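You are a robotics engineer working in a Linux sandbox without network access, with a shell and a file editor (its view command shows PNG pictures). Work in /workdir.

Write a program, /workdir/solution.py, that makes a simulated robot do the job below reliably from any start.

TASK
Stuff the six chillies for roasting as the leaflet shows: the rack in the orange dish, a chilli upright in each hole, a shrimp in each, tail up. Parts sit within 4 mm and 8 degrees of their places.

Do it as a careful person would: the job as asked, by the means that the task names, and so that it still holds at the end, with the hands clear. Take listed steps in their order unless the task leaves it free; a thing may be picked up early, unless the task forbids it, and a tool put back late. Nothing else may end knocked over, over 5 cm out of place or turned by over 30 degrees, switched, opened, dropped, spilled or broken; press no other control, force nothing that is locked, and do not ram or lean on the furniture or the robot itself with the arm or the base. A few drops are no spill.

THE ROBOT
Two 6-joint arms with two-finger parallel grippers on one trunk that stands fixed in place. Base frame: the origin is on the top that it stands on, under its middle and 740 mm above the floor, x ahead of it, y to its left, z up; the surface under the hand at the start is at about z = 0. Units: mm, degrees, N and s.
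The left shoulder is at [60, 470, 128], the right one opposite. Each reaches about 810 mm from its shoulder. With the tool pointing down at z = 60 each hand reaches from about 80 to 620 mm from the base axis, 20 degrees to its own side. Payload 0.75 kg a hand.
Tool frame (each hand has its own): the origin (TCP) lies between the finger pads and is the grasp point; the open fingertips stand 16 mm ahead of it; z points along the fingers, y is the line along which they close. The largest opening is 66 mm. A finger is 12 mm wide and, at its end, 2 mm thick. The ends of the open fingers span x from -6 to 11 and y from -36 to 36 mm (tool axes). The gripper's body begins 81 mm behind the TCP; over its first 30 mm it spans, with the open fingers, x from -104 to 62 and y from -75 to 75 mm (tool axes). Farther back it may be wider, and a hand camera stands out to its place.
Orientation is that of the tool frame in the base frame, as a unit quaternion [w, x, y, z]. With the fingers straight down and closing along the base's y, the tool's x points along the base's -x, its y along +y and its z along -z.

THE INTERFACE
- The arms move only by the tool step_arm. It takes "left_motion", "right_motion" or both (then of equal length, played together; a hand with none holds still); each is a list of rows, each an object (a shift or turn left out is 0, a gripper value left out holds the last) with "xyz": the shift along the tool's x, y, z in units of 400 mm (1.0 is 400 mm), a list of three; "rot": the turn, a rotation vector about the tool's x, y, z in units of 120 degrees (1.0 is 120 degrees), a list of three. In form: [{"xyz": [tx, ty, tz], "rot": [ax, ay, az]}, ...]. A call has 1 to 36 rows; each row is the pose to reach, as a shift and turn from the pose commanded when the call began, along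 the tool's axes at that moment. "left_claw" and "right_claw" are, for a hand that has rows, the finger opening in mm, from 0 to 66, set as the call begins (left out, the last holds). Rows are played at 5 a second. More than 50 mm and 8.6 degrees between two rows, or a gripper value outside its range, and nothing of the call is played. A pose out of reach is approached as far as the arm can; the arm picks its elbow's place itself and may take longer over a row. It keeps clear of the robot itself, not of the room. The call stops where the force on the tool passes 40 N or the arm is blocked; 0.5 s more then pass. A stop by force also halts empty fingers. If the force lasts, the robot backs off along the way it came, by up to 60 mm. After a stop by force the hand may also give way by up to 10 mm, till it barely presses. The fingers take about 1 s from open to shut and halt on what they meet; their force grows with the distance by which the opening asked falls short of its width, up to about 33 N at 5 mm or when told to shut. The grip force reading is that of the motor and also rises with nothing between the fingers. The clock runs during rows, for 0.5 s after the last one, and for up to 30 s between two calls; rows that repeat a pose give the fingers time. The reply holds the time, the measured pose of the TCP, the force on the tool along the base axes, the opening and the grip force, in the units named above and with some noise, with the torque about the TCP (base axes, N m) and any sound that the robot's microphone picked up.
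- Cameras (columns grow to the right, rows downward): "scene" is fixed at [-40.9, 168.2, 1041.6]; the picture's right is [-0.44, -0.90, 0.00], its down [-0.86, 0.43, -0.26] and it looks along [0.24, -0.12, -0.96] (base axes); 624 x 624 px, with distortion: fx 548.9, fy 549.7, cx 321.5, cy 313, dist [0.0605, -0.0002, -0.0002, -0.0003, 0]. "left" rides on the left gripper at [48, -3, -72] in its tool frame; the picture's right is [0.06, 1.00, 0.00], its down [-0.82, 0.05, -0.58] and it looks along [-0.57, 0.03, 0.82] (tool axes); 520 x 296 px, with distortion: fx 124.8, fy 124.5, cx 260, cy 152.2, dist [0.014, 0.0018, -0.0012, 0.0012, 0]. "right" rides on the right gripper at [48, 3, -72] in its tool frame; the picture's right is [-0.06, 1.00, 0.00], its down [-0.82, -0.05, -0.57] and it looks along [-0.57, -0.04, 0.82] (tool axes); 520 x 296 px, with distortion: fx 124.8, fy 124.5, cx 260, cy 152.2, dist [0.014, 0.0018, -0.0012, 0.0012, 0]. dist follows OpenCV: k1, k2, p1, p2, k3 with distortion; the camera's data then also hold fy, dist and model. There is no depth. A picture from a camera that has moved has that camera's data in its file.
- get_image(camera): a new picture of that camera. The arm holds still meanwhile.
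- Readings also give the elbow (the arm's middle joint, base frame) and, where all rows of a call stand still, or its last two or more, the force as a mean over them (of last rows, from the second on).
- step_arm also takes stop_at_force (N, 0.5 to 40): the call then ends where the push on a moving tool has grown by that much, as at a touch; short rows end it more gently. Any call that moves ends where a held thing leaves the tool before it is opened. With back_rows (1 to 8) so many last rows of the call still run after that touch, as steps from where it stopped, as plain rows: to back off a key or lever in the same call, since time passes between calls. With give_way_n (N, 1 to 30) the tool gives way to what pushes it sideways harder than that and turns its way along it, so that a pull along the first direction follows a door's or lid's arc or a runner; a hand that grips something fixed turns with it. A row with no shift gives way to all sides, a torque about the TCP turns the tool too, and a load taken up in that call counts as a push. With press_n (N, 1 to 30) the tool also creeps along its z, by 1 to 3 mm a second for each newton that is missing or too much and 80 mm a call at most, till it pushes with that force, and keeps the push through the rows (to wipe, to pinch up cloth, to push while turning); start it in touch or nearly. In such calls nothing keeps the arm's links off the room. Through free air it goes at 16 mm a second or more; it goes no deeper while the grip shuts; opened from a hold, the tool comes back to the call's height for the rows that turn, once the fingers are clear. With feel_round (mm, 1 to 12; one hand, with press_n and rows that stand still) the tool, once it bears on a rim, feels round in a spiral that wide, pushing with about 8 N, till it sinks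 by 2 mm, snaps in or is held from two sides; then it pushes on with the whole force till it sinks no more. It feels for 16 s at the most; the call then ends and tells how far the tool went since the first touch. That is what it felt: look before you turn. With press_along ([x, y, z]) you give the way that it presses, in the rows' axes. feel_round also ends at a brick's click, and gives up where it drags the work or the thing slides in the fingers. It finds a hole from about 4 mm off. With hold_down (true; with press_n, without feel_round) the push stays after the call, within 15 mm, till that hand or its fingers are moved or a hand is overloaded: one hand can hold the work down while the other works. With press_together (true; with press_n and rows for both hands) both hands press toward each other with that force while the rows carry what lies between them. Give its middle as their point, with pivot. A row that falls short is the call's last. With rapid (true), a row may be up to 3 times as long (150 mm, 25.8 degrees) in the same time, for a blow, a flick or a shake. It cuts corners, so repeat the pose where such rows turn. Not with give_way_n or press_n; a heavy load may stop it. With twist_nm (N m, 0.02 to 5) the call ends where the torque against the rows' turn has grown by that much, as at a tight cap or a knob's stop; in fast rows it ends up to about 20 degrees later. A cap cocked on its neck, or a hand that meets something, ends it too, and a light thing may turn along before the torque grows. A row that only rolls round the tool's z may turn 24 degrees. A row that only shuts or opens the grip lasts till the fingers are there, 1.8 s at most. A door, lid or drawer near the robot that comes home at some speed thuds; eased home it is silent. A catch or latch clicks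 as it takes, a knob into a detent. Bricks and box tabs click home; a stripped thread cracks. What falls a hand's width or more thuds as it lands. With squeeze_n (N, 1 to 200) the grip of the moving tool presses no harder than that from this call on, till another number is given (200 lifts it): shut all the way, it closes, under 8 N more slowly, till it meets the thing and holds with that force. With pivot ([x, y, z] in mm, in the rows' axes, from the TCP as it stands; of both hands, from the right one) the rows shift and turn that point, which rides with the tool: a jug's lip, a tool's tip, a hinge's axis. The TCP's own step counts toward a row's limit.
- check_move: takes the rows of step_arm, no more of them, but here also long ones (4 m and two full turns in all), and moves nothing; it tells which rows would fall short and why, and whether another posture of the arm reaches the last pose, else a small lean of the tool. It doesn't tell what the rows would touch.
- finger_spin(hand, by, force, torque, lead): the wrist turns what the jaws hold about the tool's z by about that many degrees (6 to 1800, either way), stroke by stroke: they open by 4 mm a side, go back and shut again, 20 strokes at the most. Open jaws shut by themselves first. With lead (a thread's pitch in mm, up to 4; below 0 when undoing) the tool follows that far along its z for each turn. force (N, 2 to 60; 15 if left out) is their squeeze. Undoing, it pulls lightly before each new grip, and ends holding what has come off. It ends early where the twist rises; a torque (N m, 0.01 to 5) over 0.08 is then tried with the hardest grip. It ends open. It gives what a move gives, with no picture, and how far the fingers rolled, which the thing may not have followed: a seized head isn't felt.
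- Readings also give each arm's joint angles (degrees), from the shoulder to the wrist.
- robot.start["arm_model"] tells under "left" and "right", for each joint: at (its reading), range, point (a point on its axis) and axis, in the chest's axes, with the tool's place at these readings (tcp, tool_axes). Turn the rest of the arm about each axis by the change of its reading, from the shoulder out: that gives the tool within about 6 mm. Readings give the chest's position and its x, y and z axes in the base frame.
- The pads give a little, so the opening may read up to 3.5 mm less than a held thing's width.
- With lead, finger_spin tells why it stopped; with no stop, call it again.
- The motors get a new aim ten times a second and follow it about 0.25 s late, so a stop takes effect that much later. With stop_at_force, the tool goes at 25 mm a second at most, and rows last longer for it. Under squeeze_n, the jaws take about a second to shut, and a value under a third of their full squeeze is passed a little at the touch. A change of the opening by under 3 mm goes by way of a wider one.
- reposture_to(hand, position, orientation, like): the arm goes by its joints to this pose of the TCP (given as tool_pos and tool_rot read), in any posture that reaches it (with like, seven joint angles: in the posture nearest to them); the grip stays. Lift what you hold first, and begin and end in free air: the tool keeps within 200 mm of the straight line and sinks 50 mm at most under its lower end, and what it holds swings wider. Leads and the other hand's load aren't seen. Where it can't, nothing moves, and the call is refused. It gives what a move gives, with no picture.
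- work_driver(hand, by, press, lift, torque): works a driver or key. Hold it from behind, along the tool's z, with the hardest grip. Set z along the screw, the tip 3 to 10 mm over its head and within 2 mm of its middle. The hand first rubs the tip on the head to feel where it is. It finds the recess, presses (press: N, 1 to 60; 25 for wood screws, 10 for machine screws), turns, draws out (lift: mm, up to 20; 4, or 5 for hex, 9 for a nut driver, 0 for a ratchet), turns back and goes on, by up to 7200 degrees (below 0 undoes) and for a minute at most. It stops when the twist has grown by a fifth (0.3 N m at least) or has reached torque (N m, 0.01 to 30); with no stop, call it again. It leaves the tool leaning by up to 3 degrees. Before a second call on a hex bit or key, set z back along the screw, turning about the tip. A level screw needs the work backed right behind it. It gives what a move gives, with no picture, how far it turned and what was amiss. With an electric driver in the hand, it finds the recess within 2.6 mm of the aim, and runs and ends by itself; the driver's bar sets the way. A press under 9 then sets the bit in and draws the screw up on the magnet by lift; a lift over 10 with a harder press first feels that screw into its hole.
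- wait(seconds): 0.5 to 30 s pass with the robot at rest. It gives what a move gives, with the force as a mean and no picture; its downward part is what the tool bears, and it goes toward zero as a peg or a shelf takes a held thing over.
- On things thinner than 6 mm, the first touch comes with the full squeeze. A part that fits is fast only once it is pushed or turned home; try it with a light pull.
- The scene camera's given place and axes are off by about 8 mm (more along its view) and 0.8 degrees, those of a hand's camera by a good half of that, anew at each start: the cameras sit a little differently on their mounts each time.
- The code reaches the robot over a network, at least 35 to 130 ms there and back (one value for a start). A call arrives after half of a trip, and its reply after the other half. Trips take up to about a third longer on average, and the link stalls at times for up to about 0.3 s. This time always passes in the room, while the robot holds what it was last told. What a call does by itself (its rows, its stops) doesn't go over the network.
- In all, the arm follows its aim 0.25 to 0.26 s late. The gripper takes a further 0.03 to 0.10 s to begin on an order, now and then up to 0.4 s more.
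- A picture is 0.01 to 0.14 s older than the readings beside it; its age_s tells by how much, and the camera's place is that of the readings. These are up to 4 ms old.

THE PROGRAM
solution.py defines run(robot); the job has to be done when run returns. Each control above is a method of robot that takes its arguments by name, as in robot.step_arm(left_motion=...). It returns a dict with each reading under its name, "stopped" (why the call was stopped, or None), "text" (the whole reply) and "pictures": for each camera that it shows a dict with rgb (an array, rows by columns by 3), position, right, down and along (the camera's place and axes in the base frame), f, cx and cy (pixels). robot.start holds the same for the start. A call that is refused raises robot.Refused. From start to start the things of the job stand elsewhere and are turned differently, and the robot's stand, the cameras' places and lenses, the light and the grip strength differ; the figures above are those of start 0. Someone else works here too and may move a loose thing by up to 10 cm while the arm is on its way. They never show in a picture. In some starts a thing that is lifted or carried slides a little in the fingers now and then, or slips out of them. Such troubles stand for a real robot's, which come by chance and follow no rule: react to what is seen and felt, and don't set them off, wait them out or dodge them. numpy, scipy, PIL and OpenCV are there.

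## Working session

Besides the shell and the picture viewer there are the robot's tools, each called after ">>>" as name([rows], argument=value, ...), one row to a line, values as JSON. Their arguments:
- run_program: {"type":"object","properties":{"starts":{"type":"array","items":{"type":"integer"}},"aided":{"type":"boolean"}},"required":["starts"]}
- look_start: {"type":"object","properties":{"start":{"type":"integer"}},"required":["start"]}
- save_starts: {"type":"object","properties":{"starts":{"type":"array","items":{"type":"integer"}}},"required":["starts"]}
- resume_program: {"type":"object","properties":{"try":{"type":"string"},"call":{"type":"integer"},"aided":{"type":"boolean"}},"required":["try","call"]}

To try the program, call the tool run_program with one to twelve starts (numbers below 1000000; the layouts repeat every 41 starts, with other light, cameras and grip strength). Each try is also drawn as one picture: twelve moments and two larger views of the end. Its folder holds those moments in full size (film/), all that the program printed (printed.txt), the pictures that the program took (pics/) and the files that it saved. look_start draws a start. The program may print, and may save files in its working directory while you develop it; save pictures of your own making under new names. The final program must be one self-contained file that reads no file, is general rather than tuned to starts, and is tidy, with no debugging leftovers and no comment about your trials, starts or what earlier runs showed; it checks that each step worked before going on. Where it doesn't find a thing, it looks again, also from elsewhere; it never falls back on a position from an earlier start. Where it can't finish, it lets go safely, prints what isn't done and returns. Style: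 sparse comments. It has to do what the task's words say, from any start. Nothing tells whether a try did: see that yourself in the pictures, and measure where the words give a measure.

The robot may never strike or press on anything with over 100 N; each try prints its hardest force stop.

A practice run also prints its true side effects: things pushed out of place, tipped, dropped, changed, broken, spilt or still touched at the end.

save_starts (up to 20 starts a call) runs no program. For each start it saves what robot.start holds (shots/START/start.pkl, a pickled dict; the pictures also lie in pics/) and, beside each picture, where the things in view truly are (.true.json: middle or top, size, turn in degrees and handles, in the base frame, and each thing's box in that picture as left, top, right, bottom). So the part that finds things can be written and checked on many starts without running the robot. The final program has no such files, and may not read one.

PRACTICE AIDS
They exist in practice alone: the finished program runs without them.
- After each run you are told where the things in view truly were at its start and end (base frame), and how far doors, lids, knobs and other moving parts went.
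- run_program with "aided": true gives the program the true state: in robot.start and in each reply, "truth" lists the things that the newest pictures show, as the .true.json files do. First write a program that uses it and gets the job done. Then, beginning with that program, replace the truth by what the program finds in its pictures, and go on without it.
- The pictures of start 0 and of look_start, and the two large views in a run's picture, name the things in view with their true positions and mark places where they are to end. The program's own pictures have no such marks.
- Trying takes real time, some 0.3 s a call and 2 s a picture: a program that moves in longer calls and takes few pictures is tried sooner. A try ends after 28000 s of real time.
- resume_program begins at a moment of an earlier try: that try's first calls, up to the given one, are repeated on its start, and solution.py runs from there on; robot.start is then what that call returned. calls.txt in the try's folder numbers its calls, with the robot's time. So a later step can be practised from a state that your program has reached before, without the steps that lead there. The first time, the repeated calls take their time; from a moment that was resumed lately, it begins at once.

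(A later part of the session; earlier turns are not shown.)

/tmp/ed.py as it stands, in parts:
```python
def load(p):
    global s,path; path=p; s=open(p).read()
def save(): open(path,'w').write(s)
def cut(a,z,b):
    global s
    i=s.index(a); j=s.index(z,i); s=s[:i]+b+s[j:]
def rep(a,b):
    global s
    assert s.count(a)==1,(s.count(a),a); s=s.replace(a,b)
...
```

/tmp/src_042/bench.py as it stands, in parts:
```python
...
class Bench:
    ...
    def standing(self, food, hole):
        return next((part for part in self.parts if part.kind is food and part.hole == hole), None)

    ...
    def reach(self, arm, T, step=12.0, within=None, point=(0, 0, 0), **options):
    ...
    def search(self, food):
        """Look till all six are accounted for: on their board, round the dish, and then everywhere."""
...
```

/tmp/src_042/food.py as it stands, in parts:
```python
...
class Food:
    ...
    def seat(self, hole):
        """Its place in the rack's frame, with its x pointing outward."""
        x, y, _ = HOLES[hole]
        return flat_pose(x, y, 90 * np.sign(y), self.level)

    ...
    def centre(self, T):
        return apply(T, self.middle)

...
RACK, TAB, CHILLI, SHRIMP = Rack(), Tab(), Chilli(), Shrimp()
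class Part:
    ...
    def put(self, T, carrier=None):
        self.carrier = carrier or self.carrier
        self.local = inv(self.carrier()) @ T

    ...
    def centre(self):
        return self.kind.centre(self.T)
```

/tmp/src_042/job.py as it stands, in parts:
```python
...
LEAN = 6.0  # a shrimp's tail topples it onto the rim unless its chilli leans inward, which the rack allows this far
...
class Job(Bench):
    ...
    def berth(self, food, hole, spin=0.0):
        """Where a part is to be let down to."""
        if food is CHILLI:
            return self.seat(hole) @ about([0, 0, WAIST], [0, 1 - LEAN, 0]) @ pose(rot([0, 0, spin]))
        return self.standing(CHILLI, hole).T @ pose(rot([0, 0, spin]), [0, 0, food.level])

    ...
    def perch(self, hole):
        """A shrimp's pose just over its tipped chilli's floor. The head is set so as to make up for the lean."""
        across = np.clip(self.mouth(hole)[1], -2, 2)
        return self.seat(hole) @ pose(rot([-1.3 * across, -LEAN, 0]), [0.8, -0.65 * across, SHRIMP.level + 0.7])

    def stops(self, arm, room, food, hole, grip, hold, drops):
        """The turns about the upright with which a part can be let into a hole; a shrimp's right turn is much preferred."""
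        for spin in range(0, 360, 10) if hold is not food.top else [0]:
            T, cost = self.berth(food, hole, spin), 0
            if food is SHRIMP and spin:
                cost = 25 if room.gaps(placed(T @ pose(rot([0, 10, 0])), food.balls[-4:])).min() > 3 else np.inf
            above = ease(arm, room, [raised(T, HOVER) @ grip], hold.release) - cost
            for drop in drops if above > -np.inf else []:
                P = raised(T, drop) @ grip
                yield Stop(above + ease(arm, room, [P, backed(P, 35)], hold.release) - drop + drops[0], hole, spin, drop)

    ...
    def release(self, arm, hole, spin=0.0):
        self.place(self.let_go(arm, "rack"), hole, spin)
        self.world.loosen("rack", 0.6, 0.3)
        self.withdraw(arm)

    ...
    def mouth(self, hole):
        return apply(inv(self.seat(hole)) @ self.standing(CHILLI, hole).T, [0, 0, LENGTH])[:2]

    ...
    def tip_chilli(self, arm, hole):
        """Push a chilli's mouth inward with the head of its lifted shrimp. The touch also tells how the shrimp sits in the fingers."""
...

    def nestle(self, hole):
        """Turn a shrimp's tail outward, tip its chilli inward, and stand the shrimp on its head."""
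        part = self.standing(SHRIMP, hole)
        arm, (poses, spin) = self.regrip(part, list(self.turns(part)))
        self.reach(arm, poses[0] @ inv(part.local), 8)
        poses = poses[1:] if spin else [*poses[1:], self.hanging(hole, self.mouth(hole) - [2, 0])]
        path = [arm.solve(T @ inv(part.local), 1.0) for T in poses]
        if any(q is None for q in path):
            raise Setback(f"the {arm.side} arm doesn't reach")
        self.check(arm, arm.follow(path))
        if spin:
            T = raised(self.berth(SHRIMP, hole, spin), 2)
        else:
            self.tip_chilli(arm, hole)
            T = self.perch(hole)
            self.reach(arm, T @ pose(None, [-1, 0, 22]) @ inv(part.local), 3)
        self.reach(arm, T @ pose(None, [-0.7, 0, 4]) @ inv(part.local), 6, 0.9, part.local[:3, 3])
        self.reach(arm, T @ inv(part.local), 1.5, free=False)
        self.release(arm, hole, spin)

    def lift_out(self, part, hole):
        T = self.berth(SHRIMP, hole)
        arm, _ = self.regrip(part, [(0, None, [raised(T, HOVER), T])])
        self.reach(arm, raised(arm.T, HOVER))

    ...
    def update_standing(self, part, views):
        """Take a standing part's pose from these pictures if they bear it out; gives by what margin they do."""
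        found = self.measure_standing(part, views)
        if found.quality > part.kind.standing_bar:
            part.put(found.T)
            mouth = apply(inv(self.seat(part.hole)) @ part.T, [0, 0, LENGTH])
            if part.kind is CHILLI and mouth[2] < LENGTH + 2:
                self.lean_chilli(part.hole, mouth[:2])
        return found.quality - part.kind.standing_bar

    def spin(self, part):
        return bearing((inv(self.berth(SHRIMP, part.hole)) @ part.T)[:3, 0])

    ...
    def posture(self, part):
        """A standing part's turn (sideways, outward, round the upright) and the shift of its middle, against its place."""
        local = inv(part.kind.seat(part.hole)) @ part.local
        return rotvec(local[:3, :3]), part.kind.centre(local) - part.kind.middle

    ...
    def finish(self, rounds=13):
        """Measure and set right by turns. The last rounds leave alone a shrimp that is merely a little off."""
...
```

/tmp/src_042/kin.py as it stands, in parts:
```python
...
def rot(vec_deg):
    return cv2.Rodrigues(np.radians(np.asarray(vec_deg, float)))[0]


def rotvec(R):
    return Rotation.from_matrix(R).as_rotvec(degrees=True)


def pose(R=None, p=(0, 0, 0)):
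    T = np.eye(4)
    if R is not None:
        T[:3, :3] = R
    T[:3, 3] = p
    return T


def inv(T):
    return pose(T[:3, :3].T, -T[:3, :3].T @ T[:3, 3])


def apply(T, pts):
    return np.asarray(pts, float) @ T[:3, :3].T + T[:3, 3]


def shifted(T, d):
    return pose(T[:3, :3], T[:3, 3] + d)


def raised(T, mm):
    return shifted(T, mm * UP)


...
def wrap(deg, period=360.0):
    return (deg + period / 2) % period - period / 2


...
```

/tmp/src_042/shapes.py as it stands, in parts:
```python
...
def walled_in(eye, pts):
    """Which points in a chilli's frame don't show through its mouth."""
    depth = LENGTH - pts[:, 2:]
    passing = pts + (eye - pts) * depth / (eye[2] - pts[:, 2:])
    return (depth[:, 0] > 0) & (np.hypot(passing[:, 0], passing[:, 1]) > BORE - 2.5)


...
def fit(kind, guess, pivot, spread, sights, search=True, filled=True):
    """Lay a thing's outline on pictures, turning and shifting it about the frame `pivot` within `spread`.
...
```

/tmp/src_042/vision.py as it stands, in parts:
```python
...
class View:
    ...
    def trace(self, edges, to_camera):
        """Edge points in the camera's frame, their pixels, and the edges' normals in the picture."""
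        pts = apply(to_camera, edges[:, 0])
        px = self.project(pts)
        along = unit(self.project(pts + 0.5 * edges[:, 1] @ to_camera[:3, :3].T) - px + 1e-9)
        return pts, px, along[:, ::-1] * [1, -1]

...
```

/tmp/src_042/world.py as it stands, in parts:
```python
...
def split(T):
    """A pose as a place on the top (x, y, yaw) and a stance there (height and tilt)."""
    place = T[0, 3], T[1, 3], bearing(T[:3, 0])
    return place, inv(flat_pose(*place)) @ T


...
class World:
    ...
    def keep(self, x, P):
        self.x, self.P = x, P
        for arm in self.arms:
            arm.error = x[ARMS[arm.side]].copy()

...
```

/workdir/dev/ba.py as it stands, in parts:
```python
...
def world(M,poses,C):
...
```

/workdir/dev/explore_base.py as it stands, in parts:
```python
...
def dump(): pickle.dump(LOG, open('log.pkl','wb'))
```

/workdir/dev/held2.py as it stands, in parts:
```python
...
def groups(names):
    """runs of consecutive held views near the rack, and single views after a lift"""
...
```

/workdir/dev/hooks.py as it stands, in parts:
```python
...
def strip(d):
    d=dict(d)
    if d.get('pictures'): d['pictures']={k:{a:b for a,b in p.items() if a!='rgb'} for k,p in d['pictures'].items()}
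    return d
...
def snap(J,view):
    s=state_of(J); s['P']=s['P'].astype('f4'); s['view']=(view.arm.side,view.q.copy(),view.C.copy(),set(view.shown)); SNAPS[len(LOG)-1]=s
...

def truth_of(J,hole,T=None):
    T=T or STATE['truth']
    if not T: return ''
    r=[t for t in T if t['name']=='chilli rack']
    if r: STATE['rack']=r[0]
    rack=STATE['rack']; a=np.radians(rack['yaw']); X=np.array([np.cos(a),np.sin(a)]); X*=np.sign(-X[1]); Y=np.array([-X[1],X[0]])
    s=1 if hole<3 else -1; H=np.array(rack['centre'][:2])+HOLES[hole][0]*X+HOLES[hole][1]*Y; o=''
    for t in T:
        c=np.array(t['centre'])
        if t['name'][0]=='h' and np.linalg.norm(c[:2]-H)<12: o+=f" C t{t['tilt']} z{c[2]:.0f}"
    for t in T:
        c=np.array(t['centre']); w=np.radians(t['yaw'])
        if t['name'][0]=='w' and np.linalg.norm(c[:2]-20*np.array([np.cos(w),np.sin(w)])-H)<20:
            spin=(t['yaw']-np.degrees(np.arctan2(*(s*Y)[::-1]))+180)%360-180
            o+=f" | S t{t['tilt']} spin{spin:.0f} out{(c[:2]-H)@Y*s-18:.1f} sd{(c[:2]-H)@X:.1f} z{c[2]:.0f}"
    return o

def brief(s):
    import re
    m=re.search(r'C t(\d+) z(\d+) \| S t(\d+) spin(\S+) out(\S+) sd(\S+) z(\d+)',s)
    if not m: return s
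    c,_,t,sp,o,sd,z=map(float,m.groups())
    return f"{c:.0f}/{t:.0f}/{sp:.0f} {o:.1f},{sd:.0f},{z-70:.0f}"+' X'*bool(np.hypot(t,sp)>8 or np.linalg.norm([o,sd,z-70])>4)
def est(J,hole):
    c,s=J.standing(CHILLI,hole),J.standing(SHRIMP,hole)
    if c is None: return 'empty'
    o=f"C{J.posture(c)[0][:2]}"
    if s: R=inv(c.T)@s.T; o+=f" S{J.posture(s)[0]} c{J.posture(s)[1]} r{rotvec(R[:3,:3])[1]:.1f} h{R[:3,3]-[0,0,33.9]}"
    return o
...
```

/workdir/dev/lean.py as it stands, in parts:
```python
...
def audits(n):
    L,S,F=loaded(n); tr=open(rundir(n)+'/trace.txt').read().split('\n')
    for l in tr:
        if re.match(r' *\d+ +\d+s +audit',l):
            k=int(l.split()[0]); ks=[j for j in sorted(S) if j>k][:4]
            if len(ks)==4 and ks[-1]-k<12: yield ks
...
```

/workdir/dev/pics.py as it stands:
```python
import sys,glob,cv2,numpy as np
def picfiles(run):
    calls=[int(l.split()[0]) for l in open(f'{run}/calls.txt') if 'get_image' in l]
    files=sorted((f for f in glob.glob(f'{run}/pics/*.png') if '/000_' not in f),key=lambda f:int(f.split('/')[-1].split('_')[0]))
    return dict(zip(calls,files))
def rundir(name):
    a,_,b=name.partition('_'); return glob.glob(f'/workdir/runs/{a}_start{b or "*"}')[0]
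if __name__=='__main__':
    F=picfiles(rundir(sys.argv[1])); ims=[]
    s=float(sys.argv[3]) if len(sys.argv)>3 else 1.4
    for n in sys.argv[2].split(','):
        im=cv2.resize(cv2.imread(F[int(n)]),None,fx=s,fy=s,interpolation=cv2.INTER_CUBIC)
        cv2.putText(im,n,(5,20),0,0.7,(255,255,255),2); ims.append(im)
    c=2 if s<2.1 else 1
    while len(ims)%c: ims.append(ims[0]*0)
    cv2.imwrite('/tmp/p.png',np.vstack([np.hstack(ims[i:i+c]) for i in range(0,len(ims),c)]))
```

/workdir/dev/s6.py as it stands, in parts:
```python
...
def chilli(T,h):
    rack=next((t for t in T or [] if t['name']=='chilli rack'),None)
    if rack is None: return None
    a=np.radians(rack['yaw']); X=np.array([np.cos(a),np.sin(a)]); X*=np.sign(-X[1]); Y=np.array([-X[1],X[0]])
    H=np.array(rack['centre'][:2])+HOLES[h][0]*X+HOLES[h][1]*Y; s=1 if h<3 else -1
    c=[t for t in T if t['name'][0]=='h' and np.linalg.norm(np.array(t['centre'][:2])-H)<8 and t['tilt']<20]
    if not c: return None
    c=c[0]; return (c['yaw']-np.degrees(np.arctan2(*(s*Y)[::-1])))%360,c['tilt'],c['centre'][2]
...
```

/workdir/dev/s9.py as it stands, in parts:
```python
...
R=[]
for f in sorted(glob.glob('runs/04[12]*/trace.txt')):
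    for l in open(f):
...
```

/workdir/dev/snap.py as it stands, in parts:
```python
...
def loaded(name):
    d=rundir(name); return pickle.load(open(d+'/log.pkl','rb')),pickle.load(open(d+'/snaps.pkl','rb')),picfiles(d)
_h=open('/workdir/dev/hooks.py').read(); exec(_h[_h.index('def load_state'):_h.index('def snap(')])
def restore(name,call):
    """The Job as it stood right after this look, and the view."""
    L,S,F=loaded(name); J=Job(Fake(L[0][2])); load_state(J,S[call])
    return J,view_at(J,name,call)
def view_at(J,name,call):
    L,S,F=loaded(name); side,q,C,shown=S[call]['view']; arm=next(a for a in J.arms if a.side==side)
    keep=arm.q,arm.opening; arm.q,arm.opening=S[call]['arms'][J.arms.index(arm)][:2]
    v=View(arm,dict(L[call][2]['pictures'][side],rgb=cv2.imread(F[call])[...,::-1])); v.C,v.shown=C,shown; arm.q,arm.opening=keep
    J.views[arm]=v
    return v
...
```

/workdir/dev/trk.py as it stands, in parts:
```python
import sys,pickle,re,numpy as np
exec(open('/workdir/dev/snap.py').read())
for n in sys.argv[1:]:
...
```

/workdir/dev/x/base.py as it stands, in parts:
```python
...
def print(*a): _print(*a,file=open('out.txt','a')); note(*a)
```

```bash
cd /workdir; export OMP_NUM_THREADS=1; cat > dev/audit6.py <<'EOF'
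exec(open('/workdir/dev/snap.py').read())
import re,time
exec(_h[_h.index('def truth_of'):_h.index('def est(')]); STATE={}
def nums(s):
    m=re.search(r'C t(\d+) z(\d+) \| S t(\d+) spin(\S+) out(\S+) sd(\S+) z(\d+)',s); return m and [float(x) for x in m.groups()]
res=[]
for name in sys.argv[2:]:
    L,S,F=loaded(name); audits=[]; cur=None
    for l in open(rundir(name)+'/trace.txt'):
        w=l.split()
        if len(w)<3 or not w[0].isdigit(): continue
        if w[2]=='audit': cur=[]; audits.append(cur)
        elif w[2] in('inspect','#aud'): cur=None
        elif cur is not None and w[2]=='look': cur.append(int(w[0]))
    for cs in audits[1::2]:
        if len(cs)!=4: continue
        J,_=restore(name,cs[0]); vs=[view_at(J,name,c) for c in cs]
        J.world.keep(S[cs[-1]]['x'].copy(),S[cs[-1]]['P'].astype(float)); T=L[cs[-1]][2]['truth']
        for h in range(6):
            parts=[J.standing(f,h) for f in(CHILLI,SHRIMP)]
            if None in parts: continue
            a=nums(truth_of(None,h,T))
            if not a or a[0]<4 or a[6]<71: continue
            m=[J.update_standing(p,vs) for p in parts]; chilli,part=parts
            room=J.room(vs[0].arm,parts); pivot=pose(None,[0,0,20])
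            def hides(eye,pts): return room.hides(eye,pts)|walled_in(*(apply(inv(chilli.T),p) for p in (eye,pts)))
            sights=[(v,hides) for v in vs]; row=[*a,h,int(name[-2:]),*J.mouth(h)]
            def state(T,q):
                local=inv(J.seat(h))@T; sh=SHRIMP.centre(local)-[18,0,65.9]
                return [sh[0],sh[1]*(-1 if h<3 else 1),sh[2],rotvec(local[:3,:3])[1],local[0,3],q]
            row+=state(part.T,m[1])
            for lift,zs in ((0.15,0.3),(-0.3,0.3),(0.15,2)):
                P=part.T
                for _ in range(3):
                    P=raised(P,J.seat(h)[2,3]+SHRIMP.level+lift-P[2,3]) if zs<1 or _==0 else P
                    g=fit(SHRIMP,P,P@pivot,[5,12,9,2.2,2.2,zs],sights,False); P=g.T
                row+=state(P,g.quality)
            res.append(row)
pickle.dump(np.array(res),open(sys.argv[1],'wb'))
EOF
(timeout 200 python dev/audit6.py /tmp/a1.pkl 042_71 042_72 042_73 042_74 042_75 & timeout 200 python dev/audit6.py /tmp/a2.pkl 042_76 042_77 042_78 042_79 042_80; wait) 2>&1 | tail -5; cat > dev/a6.py <<'EOF'
import pickle,numpy as np
np.set_printoptions(precision=2,suppress=True,linewidth=200)
R=np.vstack([pickle.load(open(f'/tmp/a{i}.pkl','rb')) for i in (1,2)]); print(R.shape); far=R[:,7]<3
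for k in range(4):
    E=R[:,11+6*k:17+6*k]
    for S in (far,~far): print(k,S.sum(),'out err',(E[S,0]-R[S,4]).mean().round(2),(E[S,0]-R[S,4]).std().round(2),'sd',(E[S,1]-R[S,5]).mean().round(2),(E[S,1]-R[S,5]).std().round(2),'dz',E[S,2].mean().round(2),'lean err',(E[S,3]+R[S,2]).mean().round(2),(E[S,3]+R[S,2]).std().round(2),'q',E[S,5].mean().round(3))
    print('   all',(E[:,0]-R[:,4]).std().round(2))
for S in (far,~far): print('mouth',[(t,R[S&(R[:,0]==t),9].mean().round(2),R[S&(R[:,0]==t),9].std().round(2)) for t in (4,5,6)])
EOF
python dev/a6.py
```

```text
(125, 35)
0 52 out err -0.2 0.55 sd 0.01 0.73 dz 2.09 lean err -0.24 1.07 q 0.158
0 73 out err 0.46 0.51 sd -0.17 0.61 dz 2.25 lean err -0.57 1.23 q 0.132
   all 0.62
1 52 out err -0.05 0.54 sd -0.05 0.68 dz 1.89 lean err -0.8 1.03 q 0.793
1 73 out err 0.49 0.73 sd -0.12 0.61 dz 1.74 lean err -0.83 2.06 q 0.754
   all 0.71
2 52 out err 0.1 0.55 sd -0.11 0.66 dz 1.69 lean err -1.46 1.13 q 0.796
2 73 out err 0.56 0.82 sd -0.12 0.58 dz 1.47 lean err -1.31 1.46 q 0.756
   all 0.76
3 52 out err 0.02 0.57 sd -0.06 0.71 dz 1.8 lean err -1.07 1.25 q 0.801
3 73 out err 0.5 0.69 sd -0.15 0.63 dz 1.84 lean err -0.97 1.43 q 0.765
   all 0.68
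mouth [(4, np.float64(-1.83), np.float64(0.34)), (5, np.float64(-3.37), np.float64(0.31)), (6, np.float64(-4.64), np.float64(0.39))]
mouth [(4, np.float64(-1.77), np.float64(0.55)), (5, np.float64(-3.39), np.float64(0.31)), (6, np.float64(-4.46), np.float64(0.3))]
```

```bash
cd /workdir; export OMP_NUM_THREADS=1; python - <<'EOF'
import re,glob,numpy as np
R=[]
for f in glob.glob('runs/042*/trace.txt'):
    ls=[re.sub(r' +',' ',l.strip()) for l in open(f)]
    for i,l in enumerate(ls):
        w=l.split(' ')
        if len(w)>2 and w[2]=='release' and '#at' in ls[i-2] and '#at' in ls[i-4] and '#at' in ls[i-6]:
            n=int(ls[i-4].split()[0])-int(ls[i-6].split()[0])
            m=re.search(r'miss \[ ?(\S+) (\S+) (\S+?) ?\]',ls[i-3]); R.append([n,*map(float,m.groups())])
R=np.array(R)
for n in range(1,8):
    S=R[:,0]==n
    if S.any(): print(n,S.sum(),np.percentile(np.linalg.norm(R[S,1:3],axis=1),[25,50,75,90]).round(2),R[S,3].std().round(2))
EOF
sed -n '/^def ease/,/^def /p' src/plan.py; cat /tmp/ed.py
```

```text
1 138 [0.4  0.54 0.71 0.81] 0.59
2 26 [0.51 0.7  0.85 0.93] 0.64
3 39 [0.45 0.72 0.99 1.07] 0.89
4 15 [0.32 0.5  0.83 0.98] 1.02
5 3 [0.52 0.6  0.64 0.66] 0.88
def ease(arm, room, poses, opening, jump=50):
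    """How well the arm takes the worst of these poses: zero at best, minus infinity where it can't."""
    worst, balls, last = 0.0, hand_balls(opening), None
    for T in poses:
        q = arm.solve(T)
        if q is None or (last is not None and np.abs(q - last).max() > jump):
            return -np.inf
        gaps = room.gaps(arm_balls(arm, q, balls))
        fingers, body = gaps[:FINGERS].min(), gaps[FINGERS:].min()
        if fingers < 1 or body < 4:
            return -np.inf
        worst, last = min(worst, 2 * min(fingers - 5, 0) + min(body - 15, 0) - strain(q)), q
    return worst


STRIDE = np.array([9, 9, 8, 4, 4, 2.0])  # roughly the hand's travel in mm for a degree of each joint


def grown_route(seeds, is_clear, rounds=300):
def load(p):
    global s,path; path=p; s=open(p).read()
def save(): open(path,'w').write(s)
def cut(a,z,b):
    global s
    i=s.index(a); j=s.index(z,i); s=s[:i]+b+s[j:]
def rep(a,b):
    global s
    assert s.count(a)==1,(s.count(a),a); s=s.replace(a,b)
load('src/job.py')
cut("# A shrimp's tail topples","Plan = namedtuple",'''LEAN = 6.0  # a shrimp's tail topples it onto the rim unless its chilli leans inward, which the rack allows this far
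TIPPED = np.array([-4.5, 0])  # where that leaves the mouth
HANG, PLAY = 13.0, 5.4  # a shrimp that hangs this deep in a mouth has this much room all round
SOFT = 5  # held this lightly, a shrimp gives way in the fingers before it can push the rack
''')
rep("about([0, 0, WAIST], [0, -LEAN, 0])","about([0, 0, WAIST], [0, 1 - LEAN, 0])")
rep("pose(rot([0, -LEAN, 0]), [*point, LENGTH])","pose(rot([0, 1 - LEAN, 0]), [*point, LENGTH])")
cut('''        """A shrimp's pose on its tipped''',"    def stops(",'''        """A shrimp's pose just over its tipped chilli's floor. The head is set so as to make up for the lean."""
        across = np.clip(self.mouth(hole)[1], -2, 2)
        return self.seat(hole) @ pose(rot([-1.3 * across, -LEAN, 0]), [0.8, -0.65 * across, SHRIMP.level + 0.7])

''')
cut("    def tip_chilli(","    def nestle(",'''    def tip_chilli(self, arm, hole):
        """Push a chilli's mouth inward with the head of its lifted shrimp. The touch also tells how the shrimp sits in the fingers."""
        part = arm.held
        self.sight_mouth(arm, hole)
        aim = TIPPED + PLAY * unit(TIPPED - self.mouth(hole) - [4, 0])
        for _ in range(3):
            self.reach(arm, self.hanging(hole, aim - [0.9, 0]) @ inv(part.local), 2, free=False, lead=1, squeeze_n=SOFT)
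            mouth, seat = self.sight_mouth(arm, hole), self.seat(hole)
            if mouth is None:
                return self.lean_chilli(hole, TIPPED)
            touch = apply(inv(seat) @ part.T, [0, 0, HANG])
            if mouth[0] < -3.9 and abs(mouth[1]) < 1.3:
                break
            aim = touch[:2] + (TIPPED - mouth) * [1, 0.8] + [0.9 * (mouth[0] < -3.9), 0]
        short = np.clip(mouth[0] - PLAY - touch[0], -2, 6)
        part.put(seat @ pose(None, [0.85 * short, 0, 0]) @ about(touch, [0, 0.6 - 1.2 * max(short, 0), 0]) @ inv(seat) @ part.T)

''')
cut("        T, grip, head = raised(self.berth(SHRIMP, hole, spin), 2) if spin","        self.reach(arm, T @ pose(None, [-0.7","@@")
cut("        if not spin:\n            self.tip_chilli(arm, hole)\n@@","        self.release(arm, hole, spin)",'''        if spin:
            T = raised(self.berth(SHRIMP, hole, spin), 2)
        else:
            self.tip_chilli(arm, hole)
            T = self.perch(hole)
            self.reach(arm, T @ pose(None, [-1, 0, 22]) @ inv(part.local), 3)
        self.reach(arm, T @ pose(None, [-0.7, 0, 4]) @ inv(part.local), 6, 0.9, part.local[:3, 3])
        self.reach(arm, T @ inv(part.local), 1.5, free=False)
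''')
rep('''        path = [arm.solve(T @ inv(part.local), 1.0) for T in poses[1:] + [self.hanging(hole, self.mouth(hole) - [2, 0])] * (not spin)]
''','''        poses = poses[1:] if spin else [*poses[1:], self.hanging(hole, self.mouth(hole) - [2, 0])]
        path = [arm.solve(T @ inv(part.local), 1.0) for T in poses]
''')
rep('''self.is_open(food, other):
                    stop''','''self.is_open(food, other) and not self.is_crooked(self.standing(CHILLI, other)):
                    stop''')
rep('''            for other in range(6):
                if other != hole and other // 3 == hole // 3 and self.is_open''','''            for other in set(range(hole // 3 * 3, hole // 3 * 3 + 3)) - {hole}:
                if self.is_open''')
rep('''        _, arm, part, grip, hold = self.plan_fetch(food, hole)
''','''        try:
            _, arm, part, grip, hold = self.plan_fetch(food, hole)
        except Setback:
            self.parts = [part for part in self.parts if part not in self.lying(food)]
            raise
''')
rep('''        part, T = self.standing(CHILLI, hole), self.berth(CHILLI, hole)
        arm, _''','''        part, shrimp, T = self.standing(CHILLI, hole), self.standing(SHRIMP, hole), self.berth(CHILLI, hole)
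        spin = shrimp and self.spin(shrimp)
        arm, _''')
rep('''2, 0.8, tip, free=False)
        self.release(arm, hole)
''','''2, 0.8, tip, free=False)
        self.release(arm, hole)
        if shrimp:
            self.place(shrimp, hole, spin)
''')
cut("        lean = 1.1 * outward","    # The order of the work",'''        lean = 1.1 * outward if outward > 0 else max(outward, -LEAN)
        return np.linalg.norm([0.9 * sideways, lean, spin]) > 7.2 + slack or abs(shift[1]) > 3.2 + slack

    def is_off(self, shrimp, slack=0.0):
        """Whether a shrimp is too far from its place, or about to topple. Standing, it can't be over 1.8 mm too high."""
        shift = np.minimum(self.posture(shrimp)[1], [np.inf, np.inf, 1.8])
        return np.linalg.norm(shift) > 3.5 + slack or self.mouth(shrimp.hole)[0] > -1.5

''')
cut("            part = self.standing(food, hole)\n            stray","            elif food is SHRIMP and abs(",'''            part, chilli = self.standing(food, hole), self.standing(CHILLI, hole)
            stray = next((part for part in self.parts if part.kind is SHRIMP and part.hole is not None and part not in self.kept), None)
            if self.holder() is not None:
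                self.deliver(self.holder(), hole)
            elif self.unchecked:
                self.inspect(min(self.unchecked))
            elif food is SHRIMP and chilli is None:
                return
            elif chilli is not None and self.is_crooked(chilli):
                self.straighten(hole)
            elif part is None and food is SHRIMP and stray:
                self.lift_out(stray, hole)
            elif part is None:
                self.fetch(food, hole)
''')
cut("    def set_right(","    def faults(",'''    def set_right(self, slack, exacting):
        """Act on what the last audit found; False if there is nothing to act on."""
        amiss = [(CHILLI, hole) for hole in range(6) if self.is_open(CHILLI, hole) or self.is_crooked(self.standing(CHILLI, hole))]
        amiss += [(SHRIMP, hole) for hole in range(6) if self.standing(SHRIMP, hole) is None]
        for food, hole in amiss:
            self.persist(self.fill, food, hole, tries=2)
        for hole in (0, 2, 1, 3, 5, 4):
            shrimp = self.standing(SHRIMP, hole)
            if len(self.contents(hole)) == 2 and (self.is_crooked(shrimp, slack) or exacting and self.is_off(shrimp, slack)):
                amiss.append((SHRIMP, hole))
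                self.persist(self.nestle, hole, tries=1)
                if self.holder() is not None:
                    self.persist(self.fill, SHRIMP, hole, tries=2)
        return bool(amiss)

''')
rep('''f"the shrimp of hole {hole + 1} leans on the rim, {np.linalg.norm(self.posture(part)[1]):.0f} mm from its place"''','''f"the shrimp of hole {hole + 1} doesn't stand firm, and is {np.linalg.norm(self.posture(part)[1]):.0f} mm from its place"''')
cut("        for turn in range(21):","\n\ndef run(",'''        self.persist(self.seat_rack, 1.6, tries=2)
        return self.finish()

    def finish(self, rounds=13):
        """Measure and set right by turns. The last rounds leave alone a shrimp that is merely a little off."""
        for turn in range(rounds + 1):
            slack = np.clip(0.1 * (turn - 1), 0, 0.4)
            checked = self.persist(self.audit, tries=3)
            if self.rack_drift() > 2.8 + slack:
                self.persist(self.seat_rack, 2.4 + slack, tries=2)
                checked = self.persist(self.audit, tries=3)
            left = list(self.faults(slack))
            if not checked:
                left.append("the holes aren't all checked")
            if self.rack_drift() > 4:
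                left.append("the rack isn't in the middle of the dish")
            if not left or turn == rounds or not self.set_right(slack, turn < rounds - 2):
                return left
''')
rep('''    def nudge_rack(self):''','''    def rack_drift(self):
        """How far the rack is from where the dish was last seen."""
        return astray(inv(raised(self.world.spot("dish"), FLOOR)) @ self.world.spot("rack"))

    def nudge_rack(self):''')
rep('''        narrow, wide = (fit(part.kind, part.local, pivot, spread, sights, filled=False) for spread in ([2, 3, 2, 1.2, 0.6, 1.2], [2, 14, 2, 6, 0.6, 6]))
''','''        narrow, wide = (fit(part.kind, part.local, pivot, spread, sights, filled=False)
                        for spread in ([2, 3, 2, 1.2, 0.6, 1.2], [2, 14, 2, 6, 0.6, 6]))
''')
rep('''                arm, toward = self.nearer_arm(apply(self.world.spot("rack"), [end * 400, 0, 0])), bearing(-end * self.world.spot("rack")[:3, 0]) + turn
''','''                arm = self.nearer_arm(apply(self.world.spot("rack"), [end * 400, 0, 0]))
                toward = bearing(-end * self.world.spot("rack")[:3, 0]) + turn
''')
rep(''' hold.opening) - abs(lean) / 3 - 4 * (arm in self.parked) + outboard * (grip[0, 0] > 0)
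''',''' hold.opening)
            start += outboard * (grip[0, 0] > 0) - abs(lean) / 3 - 4 * (arm in self.parked)
''')
save()
load('src/bench.py')
rep("if found.quality > food.bar and self.is_new(food, found.T):","if found.quality > food.bar and found.count > 25 and self.is_new(food, found.T):")
save()
load('src/shapes.py')
rep('''            fan = np.array([[self.centres[-1] + self.tip * ahead + [0, y, 0], [0, np.sign(across[1]), 0] if abs(across[1]) > 0.4 else across] for y in np.linspace(-4, 4, 6)])
''','''            way = [0, np.sign(across[1]), 0] if abs(across[1]) > 0.4 else across
            fan = np.array([[self.centres[-1] + self.tip * ahead + [0, y, 0], way] for y in np.linspace(-4, 4, 6)])
''')
save()
```

```bash
cd /workdir; export OMP_NUM_THREADS=1; cp /tmp/ed.py /tmp/ed_old.py; head -9 /tmp/ed_old.py > /tmp/ed.py; python - <<'EOF'
import re,glob,numpy as np,pickle
from scipy.spatial.transform import Rotation
np.set_printoptions(precision=2,suppress=True,linewidth=200)
P=[]
for f in glob.glob('runs/042*/trace.txt'):
    L=pickle.load(open(f.replace('trace.txt','log.pkl'),'rb'))
    ls=[re.sub(r' +',' ',l.strip()) for l in open(f)]
    for i,l in enumerate(ls):
        w=l.split(' ')
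        if len(w)>2 and w[2]=='release' and '#at' in ls[i-2] and '#at' in ls[i-4] and '#at' in ls[i-6]:
            a,b=int(ls[i-6].split()[0]),int(ls[i-4].split()[0]); side=w[3]
            m=np.array(list(map(float,re.search(r'miss \[ ?(\S+) (\S+) (\S+?) ?\]',ls[i-3]).groups())))
            def p(k):
                d=L[k][2]; return np.array(d[side+'_tool_pos'])+Rotation.from_quat(np.roll(d[side+'_tool_rot'],-1)).apply([0,0,60])
            ms=[m+p(k)-p(b) for k in range(a+1,b+1)]
            for j,(u,v) in enumerate(zip(ms,ms[1:])): P.append([j,*u,*v])
P=np.array(P); c=np.abs(P[:,3])<1.3
for nm,S in (('creep',c),('rough',~c)):
    print(nm,S.sum(),'before',np.percentile(np.linalg.norm(P[S,1:3],axis=1),[25,50,75]),'after',np.percentile(np.linalg.norm(P[S,4:6],axis=1),[25,50,75,90]),'dz',P[S,3].std().round(2),P[S,6].std().round(2))
    for k in (1,2): 
        b=np.polyfit(P[S,k],P[S,k+3],1); print(' axis',k,b,(P[S,k+3]-np.polyval(b,P[S,k])).std().round(2))
print(P[c][:25])
EOF
```

```text
creep 96 before [1.08 1.29 1.64] after [0.7  1.   1.54 2.04] dz 0.6 0.93
 axis 1 [-0.16 -0.06] 0.9
 axis 2 [-0.25  0.33] 0.88
rough 65 before [0.7  1.19 1.63] after [0.32 0.73 1.12 1.51] dz 1.54 1.1
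 axis 1 [-0.14 -0.07] 0.65
 axis 2 [-0.08  0.15] 0.69
[[ 0.   -1.24 -0.66 -0.39 -0.93 -0.19 -2.79]
 [ 2.    1.57 -0.09  0.26 -0.3   0.7   0.5 ]
 [ 0.    1.06 -0.19  0.05 -0.2  -0.5  -0.8 ]
 [ 0.    1.03  0.35  0.12 -0.13  0.68 -2.  ]
 [ 0.   -1.31  0.34  0.39 -0.11  0.3  -1.59]
 [ 0.   -0.82 -0.55  0.99 -0.9  -0.3   0.7 ]
 [ 0.    0.81  1.35 -0.08  0.18  1.2  -2.5 ]
 [ 0.   -2.11 -0.09 -0.31  2.66  1.2  -1.06]
 [ 1.    2.66  1.2  -1.06  1.16  0.55 -1.38]
 [ 0.   -0.82 -0.57 -0.29 -0.6  -0.7  -0.7 ]
 [ 0.   -0.36 -1.55  0.49 -0.3   0.8  -0.2 ]
 [ 0.    0.07  0.99 -0.7  -1.07  0.1  -1.49]
 [ 0.   -1.4  -0.4   0.12  2.12  2.   -0.57]
 [ 1.    2.12  2.   -0.57 -0.8   0.4  -1.5 ]
 [ 0.    0.21  1.16 -0.36 -1.54 -1.1  -2.38]
 [ 0.    0.58  1.16  0.31 -0.43 -0.62 -1.52]
 [ 0.    0.52  0.85  0.5  -1.4  -0.13 -2.4 ]
 [ 0.   -1.19 -0.43 -0.21  0.55  1.05 -1.66]
 [ 2.    0.82  1.17 -0.16  0.1  -1.    1.3 ]
 [ 0.    1.47  0.14  0.15 -1.34  0.94 -2.11]
 [ 2.    0.72  0.95 -1.07  0.75 -2.37  0.8 ]
 [ 3.    0.75 -2.37  0.8   0.   -0.6   0.9 ]
 [ 1.   -1.06  0.09 -0.97  1.14  1.25 -3.52]
 [ 1.    1.13  0.23 -1.02 -1.06  1.14 -2.07]
 [ 0.   -0.72  0.6   0.03  1.51  1.39 -0.96]]
```

```bash
cd /workdir; export OMP_NUM_THREADS=1; python - <<'EOF'
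import re,glob,numpy as np,pickle
from scipy.spatial.transform import Rotation
np.set_printoptions(precision=2,suppress=True,linewidth=200)
P=[]
def miss(l): return np.array(list(map(float,re.search(r'miss \[ ?(\S+) (\S+) (\S+?) ?\]',l).groups())))
for f in glob.glob('runs/042*/trace.txt'):
    L=pickle.load(open(f.replace('trace.txt','log.pkl'),'rb'))
    ls=[re.sub(r' +',' ',l.strip()) for l in open(f)]
    for i,l in enumerate(ls):
        w=l.split(' ')
        if len(w)>2 and w[2]=='release' and '#at' in ls[i-2] and '#at' in ls[i-4] and '#at' in ls[i-6]:
            a,b,c=(int(ls[i-k].split()[0]) for k in (6,4,2)); side=w[3]
            def p(k):
                d=L[k][2]; return np.array(d[side+'_tool_pos'])+Rotation.from_quat(np.roll(d[side+'_tool_rot'],-1)).apply([0,0,60])
            q=lambda k: np.delete(L[k][2][side+'_joint angles'],2)
            P.append([b-a,*miss(ls[i-5]),*(miss(ls[i-3])+p(a+1)-p(b)),*miss(ls[i-3]),*miss(ls[i-1]),*(p(c+1)-p(c)),int(w[4]),int(f[14:16]),*(q(a+2)-q(a+1))])
P=np.array(P)
for lo,hi in ((1,1),(2,2),(3,9)):
    S=(P[:,0]>=lo)&(P[:,0]<=hi); print(lo,S.sum(),'retreat',P[S,1:4].std(0),'first',P[S,4:7].mean(0),P[S,4:7].std(0),'low',P[S,7:10].std(0),'landed',P[S,10:13].mean(0),P[S,10:13].std(0),'then',P[S,13:16].mean(0),P[S,13:16].std(0))
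for k in range(3):
    S=P[:,0]==1; print(k,'corr low-landed',np.corrcoef(P[S,7+k],P[S,10+k])[0,1].round(2),'retreat-first',np.corrcoef(P[:,1+k],P[:,4+k])[0,1].round(2),'first-landed (corrected)',np.corrcoef(P[~S,4+k],P[~S,10+k])[0,1].round(2),'low-landed',np.corrcoef(P[~S,7+k],P[~S,10+k])[0,1].round(2))
for S,nm in((P[:,16]<3,'far'),(P[:,16]>=3,'near')): print(nm,P[S,4:7].mean(0),P[S,10:13].mean(0),P[S,10:13].std(0))
print(P[P[:,0]>1][:14][:,[4,5,6,18,19,20,21,22,23]])
EOF
```

```text
1 138 retreat [0.6  0.63 0.88] first [-0.03 -0.03  0.  ] [0.41 0.4  0.59] low [0.41 0.4  0.59] landed [-0.06 -0.1   0.09] [0.54 0.56 0.55] then [-0.03  0.19 -0.8 ] [0.6  0.6  0.84]
2 26 retreat [0.64 0.74 0.56] first [-0.4   0.06 -0.1 ] [0.91 0.82 0.97] low [0.47 0.51 0.64] landed [-0.11  0.02  0.18] [0.68 0.63 0.52] then [-0.05  0.06 -0.61] [0.46 0.48 0.62]
3 57 retreat [0.58 0.69 0.89] first [-0.25  0.02 -0.09] [1.02 0.84 1.05] low [0.54 0.49 0.96] landed [ 0.01 -0.04 -0.  ] [0.65 0.54 0.53] then [-0.13  0.17 -0.72] [0.52 0.46 0.92]
0 corr low-landed 0.3 retreat-first 0.23 first-landed (corrected) 0.16 low-landed 0.07
1 corr low-landed 0.28 retreat-first 0.07 first-landed (corrected) 0.33 low-landed 0.01
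2 corr low-landed 0.2 retreat-first -0.05 first-landed (corrected) -0.19 low-landed 0.03
far [-0.08  0.1  -0.03] [ 0.   -0.02  0.09] [0.63 0.56 0.55]
near [-0.2  -0.13 -0.04] [-0.1  -0.14  0.06] [0.54 0.56 0.53]
[[-1.24 -0.66 -0.39  0.    0.2   0.1   0.   -0.3  -0.1 ]
 [-0.41  0.58 -2.28  0.    0.3  -0.7   0.    0.6   0.2 ]
 [ 1.06 -0.19  0.05  0.    0.2   0.    0.3   0.   -0.3 ]
 [ 1.03  0.35  0.12  0.    0.    0.4   0.2  -0.3  -0.1 ]
 [-1.31  0.34  0.39  0.    0.2   0.2  -0.1  -0.5   0.2 ]
 [-0.82 -0.55  0.99  0.    0.1   0.    0.    0.   -0.1 ]
 [ 0.81  1.35 -0.08  0.    0.4   0.    0.2  -0.1  -0.1 ]
 [-2.11 -0.09 -0.31 -0.3   0.2   0.   -0.7  -0.2   0.5 ]
 [-0.82 -0.57 -0.29  0.    0.1   0.1   0.   -0.1   0.  ]
 [-0.36 -1.55  0.49  0.2   0.    0.2  -0.4   0.2   0.4 ]
 [ 0.07  0.99 -0.7   0.1   0.1   0.1   0.2  -0.1   0.  ]
 [-1.4  -0.4   0.12 -0.4   0.1   0.   -0.3   0.   -0.1 ]
 [ 0.21  1.16 -0.36  0.3   0.1   0.1   0.1  -0.6   0.  ]
 [ 0.58  1.16  0.31  0.    0.1   0.4   0.4  -0.7   0.1 ]]
```

```bash
cd /workdir; export OMP_NUM_THREADS=1; cat > dev/mc.py <<'EOF'
import numpy as np
rng=np.random.default_rng(1)
def one(bar,first,rate,top,rounds):
    b=rng.normal(0,[.27,.35],(6,2)); S=[None]*6; t=0; n=0
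    def nest():
        u=rng.random()
        if u<.66: return [rng.normal(-2.3,.6),rng.normal(0,1.5),1.7,t+rng.exponential(1500)]
        if u<.80: return [rng.normal(-1.5,.8),rng.normal(0,2.2),1.4,t+rng.gamma(3,60)]
        if u<.88: return [rng.normal(0,1),rng.normal(0,2),1,t+rng.gamma(2,25)]
    for turn in range(rounds+1):
        slack=np.clip(rate*(turn-first),0,top); t+=17
        off=[h for h in range(6) if S[h] is None or S[h][3]<t or np.linalg.norm([*(S[h][:2]+b[h]+rng.normal(0,[.22,.35])),S[h][2]])>bar+slack]
        if not off or turn>=rounds-2: break
        for h in off: t+=30; n+=1; S[h]=nest()
    return turn,n,all(s is not None and s[3]+60>t and np.linalg.norm(s[:3])<4 for s in S)
for a in ((3.5,1,.1,.4,13),(3.5,4,.06,.45,16),(3.5,4,.04,.4,22),(3.4,3,.04,.5,22),(3.3,2,.04,.6,24),(3.5,8,.03,.4,30),(3.3,0,.03,.6,30),(3.4,0,.02,.5,30)):
    R=np.array([one(*a) for _ in range(1500)]); calls=520+R[:,0]*11+R[:,1]*20
    print(a,'rounds',R[:,0].mean().round(1),'nestles',R[:,1].mean().round(1),'ok',R[:,2].mean().round(3),'calls',np.percentile(calls,[50,93,99]).round())
EOF
python dev/mc.py
```

```text
(3.5, 1, 0.1, 0.4, 13) rounds 4.6 nestles 13.4 ok 0.968 calls [ 824. 1028. 1159.]
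(3.5, 4, 0.06, 0.45, 16) rounds 5.8 nestles 16.0 ok 0.985 calls [ 886. 1139. 1314.]
(3.5, 4, 0.04, 0.4, 22) rounds 5.8 nestles 16.1 ok 0.989 calls [ 884. 1170. 1372.]
(3.4, 3, 0.04, 0.5, 22) rounds 6.4 nestles 17.8 ok 0.993 calls [ 924. 1221. 1412.]
(3.3, 2, 0.04, 0.6, 24) rounds 7.0 nestles 19.4 ok 0.997 calls [ 957. 1270. 1494.]
(3.5, 8, 0.03, 0.4, 30) rounds 6.3 nestles 17.1 ok 0.993 calls [ 895. 1245. 1489.]
(3.3, 0, 0.03, 0.6, 30) rounds 6.8 nestles 18.8 ok 0.997 calls [ 937. 1272. 1512.]
(3.4, 0, 0.02, 0.5, 30) rounds 6.4 nestles 17.6 ok 0.992 calls [ 915. 1232. 1452.]
```

```bash
cd /workdir; export OMP_NUM_THREADS=1; cat >> /tmp/ed.py <<'EOF'
load('src/job.py')
rep('''HANG, PLAY = 13.0''','''FACET = 36  # a chilli's wall has ten flats, and it keeps its lean only with one of them toward the hole's inner side
HANG, PLAY = 13.0''')
rep('''pose(rot([-1.3 * across, -LEAN, 0]), [0.8, -0.65 * across, SHRIMP.level + 0.7])''','''pose(rot([-1.3 * across, -LEAN - 1.2, 0]), [1.1, -0.65 * across, SHRIMP.level + 0.7])''')
rep('''a shrimp's right turn is much preferred."""
        for spin in range(0, 360, 10) if hold is not food.top else [0]:
            T, cost = self.berth(food, hole, spin), 0
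''','''the right ones are much preferred."""
        for spin in [0] if hold is food.top else range(0, 360, 10 if food is SHRIMP else FACET // 4):
            T, cost = self.berth(food, hole, spin), 1.5 * abs(wrap(spin, FACET))
''')
cut('''        if spin:
            T = raised(self.berth(SHRIMP, hole, spin), 2)
''','''    def lift_out(''','''        if spin:
            self.reach(arm, raised(self.berth(SHRIMP, hole, spin), 6) @ inv(part.local), 6, 0.9, part.local[:3, 3])
            self.reach(arm, raised(self.berth(SHRIMP, hole, spin), 2) @ inv(part.local), 1.5, free=False)
        else:
            self.tip_chilli(arm, hole)
            self.land(arm, self.perch(hole))
        self.release(arm, hole, spin)

''')
rep('''    def nestle(self, hole):''','''    def land(self, arm, T):
        """Let the held shrimp down along its chilli, anew if the arm comes to rest off the mark."""
        grip, head = inv(arm.held.local), arm.held.local[:3, 3]
        for within in (0.85, 1.0, np.inf):
            self.reach(arm, T @ pose(None, [-1, 0, 22]) @ grip, 3)
            self.reach(arm, T @ pose(None, [-0.8, 0, 4]) @ grip, 6, 1.4, head)
            if np.linalg.norm(self.reach(arm, T @ grip, 1.5, point=head, free=False)[:2]) < within:
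                return

    def nestle(self, hole):''')
rep('''            part.put(found.T)
            mouth = apply(inv(self.seat(part.hole))''','''            # Seen only from the robot's side, a shrimp seems a little nearer than it is.
            part.put(shifted(found.T, [0.35 * (part.kind is SHRIMP), 0, 0]))
            mouth = apply(inv(self.seat(part.hole))''')
rep('''can't be over 1.8 mm too high."""
        shift = np.minimum(self.posture(shrimp)[1], [np.inf, np.inf, 1.8])
        return np.linalg.norm(shift) > 3.5 + slack''','''can't be over 1.7 mm too high."""
        shift = np.minimum(self.posture(shrimp)[1], [np.inf, np.inf, 1.7])
        return np.linalg.norm(shift) > 3.4 + slack''')
rep("def finish(self, rounds=13):","def finish(self, rounds=18):")
rep("np.clip(0.1 * (turn - 1), 0, 0.4)","np.clip(0.05 * (turn - 2), 0, 0.5)")
save()
EOF
python /tmp/ed.py && head -9 /tmp/ed_old.py > /tmp/ed.py; diff /tmp/src_042/job.py src/job.py; grep -n "def wrap\|def shifted" -A3 src/kin.py; cat dev/dry.py | head -60; dev/build.sh; time timeout 250 python dev/dry.py 037_53 2>&1 | tail -12
```

```text
7a8
> FACET = 36  # a chilli's wall has ten flats, and it keeps its lean only with one of them toward the hole's inner side
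300c301
<         return self.seat(hole) @ pose(rot([-1.3 * across, -LEAN, 0]), [0.8, -0.65 * across, SHRIMP.level + 0.7])
---
>         return self.seat(hole) @ pose(rot([-1.3 * across, -LEAN - 1.2, 0]), [1.1, -0.65 * across, SHRIMP.level + 0.7])
303,305c304,306
<         """The turns about the upright with which a part can be let into a hole; a shrimp's right turn is much preferred."""
<         for spin in range(0, 360, 10) if hold is not food.top else [0]:
<             T, cost = self.berth(food, hole, spin), 0
---
>         """The turns about the upright with which a part can be let into a hole; the right ones are much preferred."""
>         for spin in [0] if hold is food.top else range(0, 360, 10 if food is SHRIMP else FACET // 4):
>             T, cost = self.berth(food, hole, spin), 1.5 * abs(wrap(spin, FACET))
516a518,526
>     def land(self, arm, T):
>         """Let the held shrimp down along its chilli, anew if the arm comes to rest off the mark."""
>         grip, head = inv(arm.held.local), arm.held.local[:3, 3]
>         for within in (0.85, 1.0, np.inf):
>             self.reach(arm, T @ pose(None, [-1, 0, 22]) @ grip, 3)
>             self.reach(arm, T @ pose(None, [-0.8, 0, 4]) @ grip, 6, 1.4, head)
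>             if np.linalg.norm(self.reach(arm, T @ grip, 1.5, point=head, free=False)[:2]) < within:
>                 return
> 
528c538,539
<             T = raised(self.berth(SHRIMP, hole, spin), 2)
---
>             self.reach(arm, raised(self.berth(SHRIMP, hole, spin), 6) @ inv(part.local), 6, 0.9, part.local[:3, 3])
>             self.reach(arm, raised(self.berth(SHRIMP, hole, spin), 2) @ inv(part.local), 1.5, free=False)
531,534c542
<             T = self.perch(hole)
<             self.reach(arm, T @ pose(None, [-1, 0, 22]) @ inv(part.local), 3)
<         self.reach(arm, T @ pose(None, [-0.7, 0, 4]) @ inv(part.local), 6, 0.9, part.local[:3, 3])
<         self.reach(arm, T @ inv(part.local), 1.5, free=False)
---
>             self.land(arm, self.perch(hole))
575c583,584
<             part.put(found.T)
---
>             # Seen only from the robot's side, a shrimp seems a little nearer than it is.
>             part.put(shifted(found.T, [0.35 * (part.kind is SHRIMP), 0, 0]))
645,647c654,656
<         """Whether a shrimp is too far from its place, or about to topple. Standing, it can't be over 1.8 mm too high."""
<         shift = np.minimum(self.posture(shrimp)[1], [np.inf, np.inf, 1.8])
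<         return np.linalg.norm(shift) > 3.5 + slack or self.mouth(shrimp.hole)[0] > -1.5
---
>         """Whether a shrimp is too far from its place, or about to topple. Standing, it can't be over 1.7 mm too high."""
>         shift = np.minimum(self.posture(shrimp)[1], [np.inf, np.inf, 1.7])
>         return np.linalg.norm(shift) > 3.4 + slack or self.mouth(shrimp.hole)[0] > -1.5
756c765
<     def finish(self, rounds=13):
---
>     def finish(self, rounds=18):
759c768
<             slack = np.clip(0.1 * (turn - 1), 0, 0.4)
---
>             slack = np.clip(0.05 * (turn - 2), 0, 0.5)
48:def shifted(T, d):
49-    return pose(T[:3, :3], T[:3, 3] + d)
50-
51-
--
64:def wrap(deg, period=360.0):
65-    return (deg + period / 2) % period - period / 2
66-
67-
import sys,re,copy
exec(open('/workdir/dev/lean.py').read().split("if __name__")[0])
class Mock:
    Refused=KeyError
    def __init__(s,d,J):
        s.d=dict(d); s.d['stopped']=None; s.T={a.side:a.command for a in J.arms}; s.J=J; s.n=0
    def step_arm(s,**k):
        s.n+=1
        for side in('left','right'):
            if side+'_motion' in k:
                a=next(a for a in s.J.arms if a.side==side)
                r=k[side+'_motion'][-1]; T=a.command@pose(rot(np.array(r['rot'])*120),np.array(r['xyz'])*400)
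                q=a.chain.solve(T); q=q-a.lag.predict(a.chain.weight(q,a.load),np.zeros(6)); T=a.chain.forward(q)
                s.d[side+'_tool_pos']=T[:3,3]; s.d[side+'_tool_rot']=np.roll(Rotation.from_matrix(T[:3,:3]).as_quat(),1); s.d[side+'_joint angles']=np.insert(q,2,0)
                if side+'_claw' in k: s.d[side+'_opening']=max(k[side+'_claw'],15); s.d[side+'_finger_force']=10
        return dict(s.d)
if __name__=='__main__':
    n=sys.argv[1]; ks=list(audits(n))[1]; J,v=restore(n,ks[-1]); views=[view_at(J,n,k) for k in ks]
    for hh in range(6):
        m=[J.update_standing(p,views) for p in J.contents(hh)]
        print(hh,np.round(m,2),truth(n,ks[-1],hh),*np.round(J.posture(J.standing(SHRIMP,hh)),1))
    M=Mock(loaded(n)[0][0][2],J); J.robot=M
    for a in J.arms: a.robot=M; a.lag.gain[:]=0; a.lag.learn=lambda *a:0; a.forget_command()
    J.look=lambda arm: J.views.setdefault(arm,v); J.see_rack=lambda v:0
    find_mouth=lambda v,s: np.array([-3.0,0.5])
    print(J.set_right(0,True),J.rack_drift()); print(M.n); CHILLI.top.width=(10,46); J.straighten(1); print(M.n,J.unchecked); J.audit=lambda:0; print(J.finish(3),M.n)
    print(list(J.faults(0))); J.drift=flat_pose(2,1,1); J.see_rack=lambda v:0; TAB.top.width=(10,46); J.nudge_rack(); print(M.n)
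0 [0.28 0.22] [ 0.  40.   4.   0.   6.   0.1 69. ] [-1.5  2.5 -0.1] [ 5.3 -0.3 -0.3]
1 [0.36 0.15] [ 3.  40.   4.   2.   3.   0.3 69. ] [-2.1  2.2  2.6] [ 2.7  0.2 -0.2]
2 [0.17 0.13] [ 1.  40.   9.  13.   3.8 -6.7 68. ] [-2.6  7.7 13.2] [ 3.8  7.1 -2.1]
3 [0.32 0.1 ] [ 0.  40.   3.   0.   5.  -0.2 69. ] [-1.4  2.5 -0.4] [ 5.  -0.2 -0.2]
4 [0.34 0.18] [ 1.  40.  10.   2.   5.  -0.2 67. ] [-0.4  8.5  1.5] [ 5.5  0.6 -2.5]
5 [0.26 0.09] [ 2.  40.   8.   0.   7.1 -2.1 67. ] [-0.5  7.4 -0.3] [ 6.  -1.3 -2. ]
True 1.2472108620656812
79
90 {0, 1, 2, 3, 4, 5}
[] 106
[]
115
real	0m12.518s
user	0m12.407s
sys	0m0.072s
```

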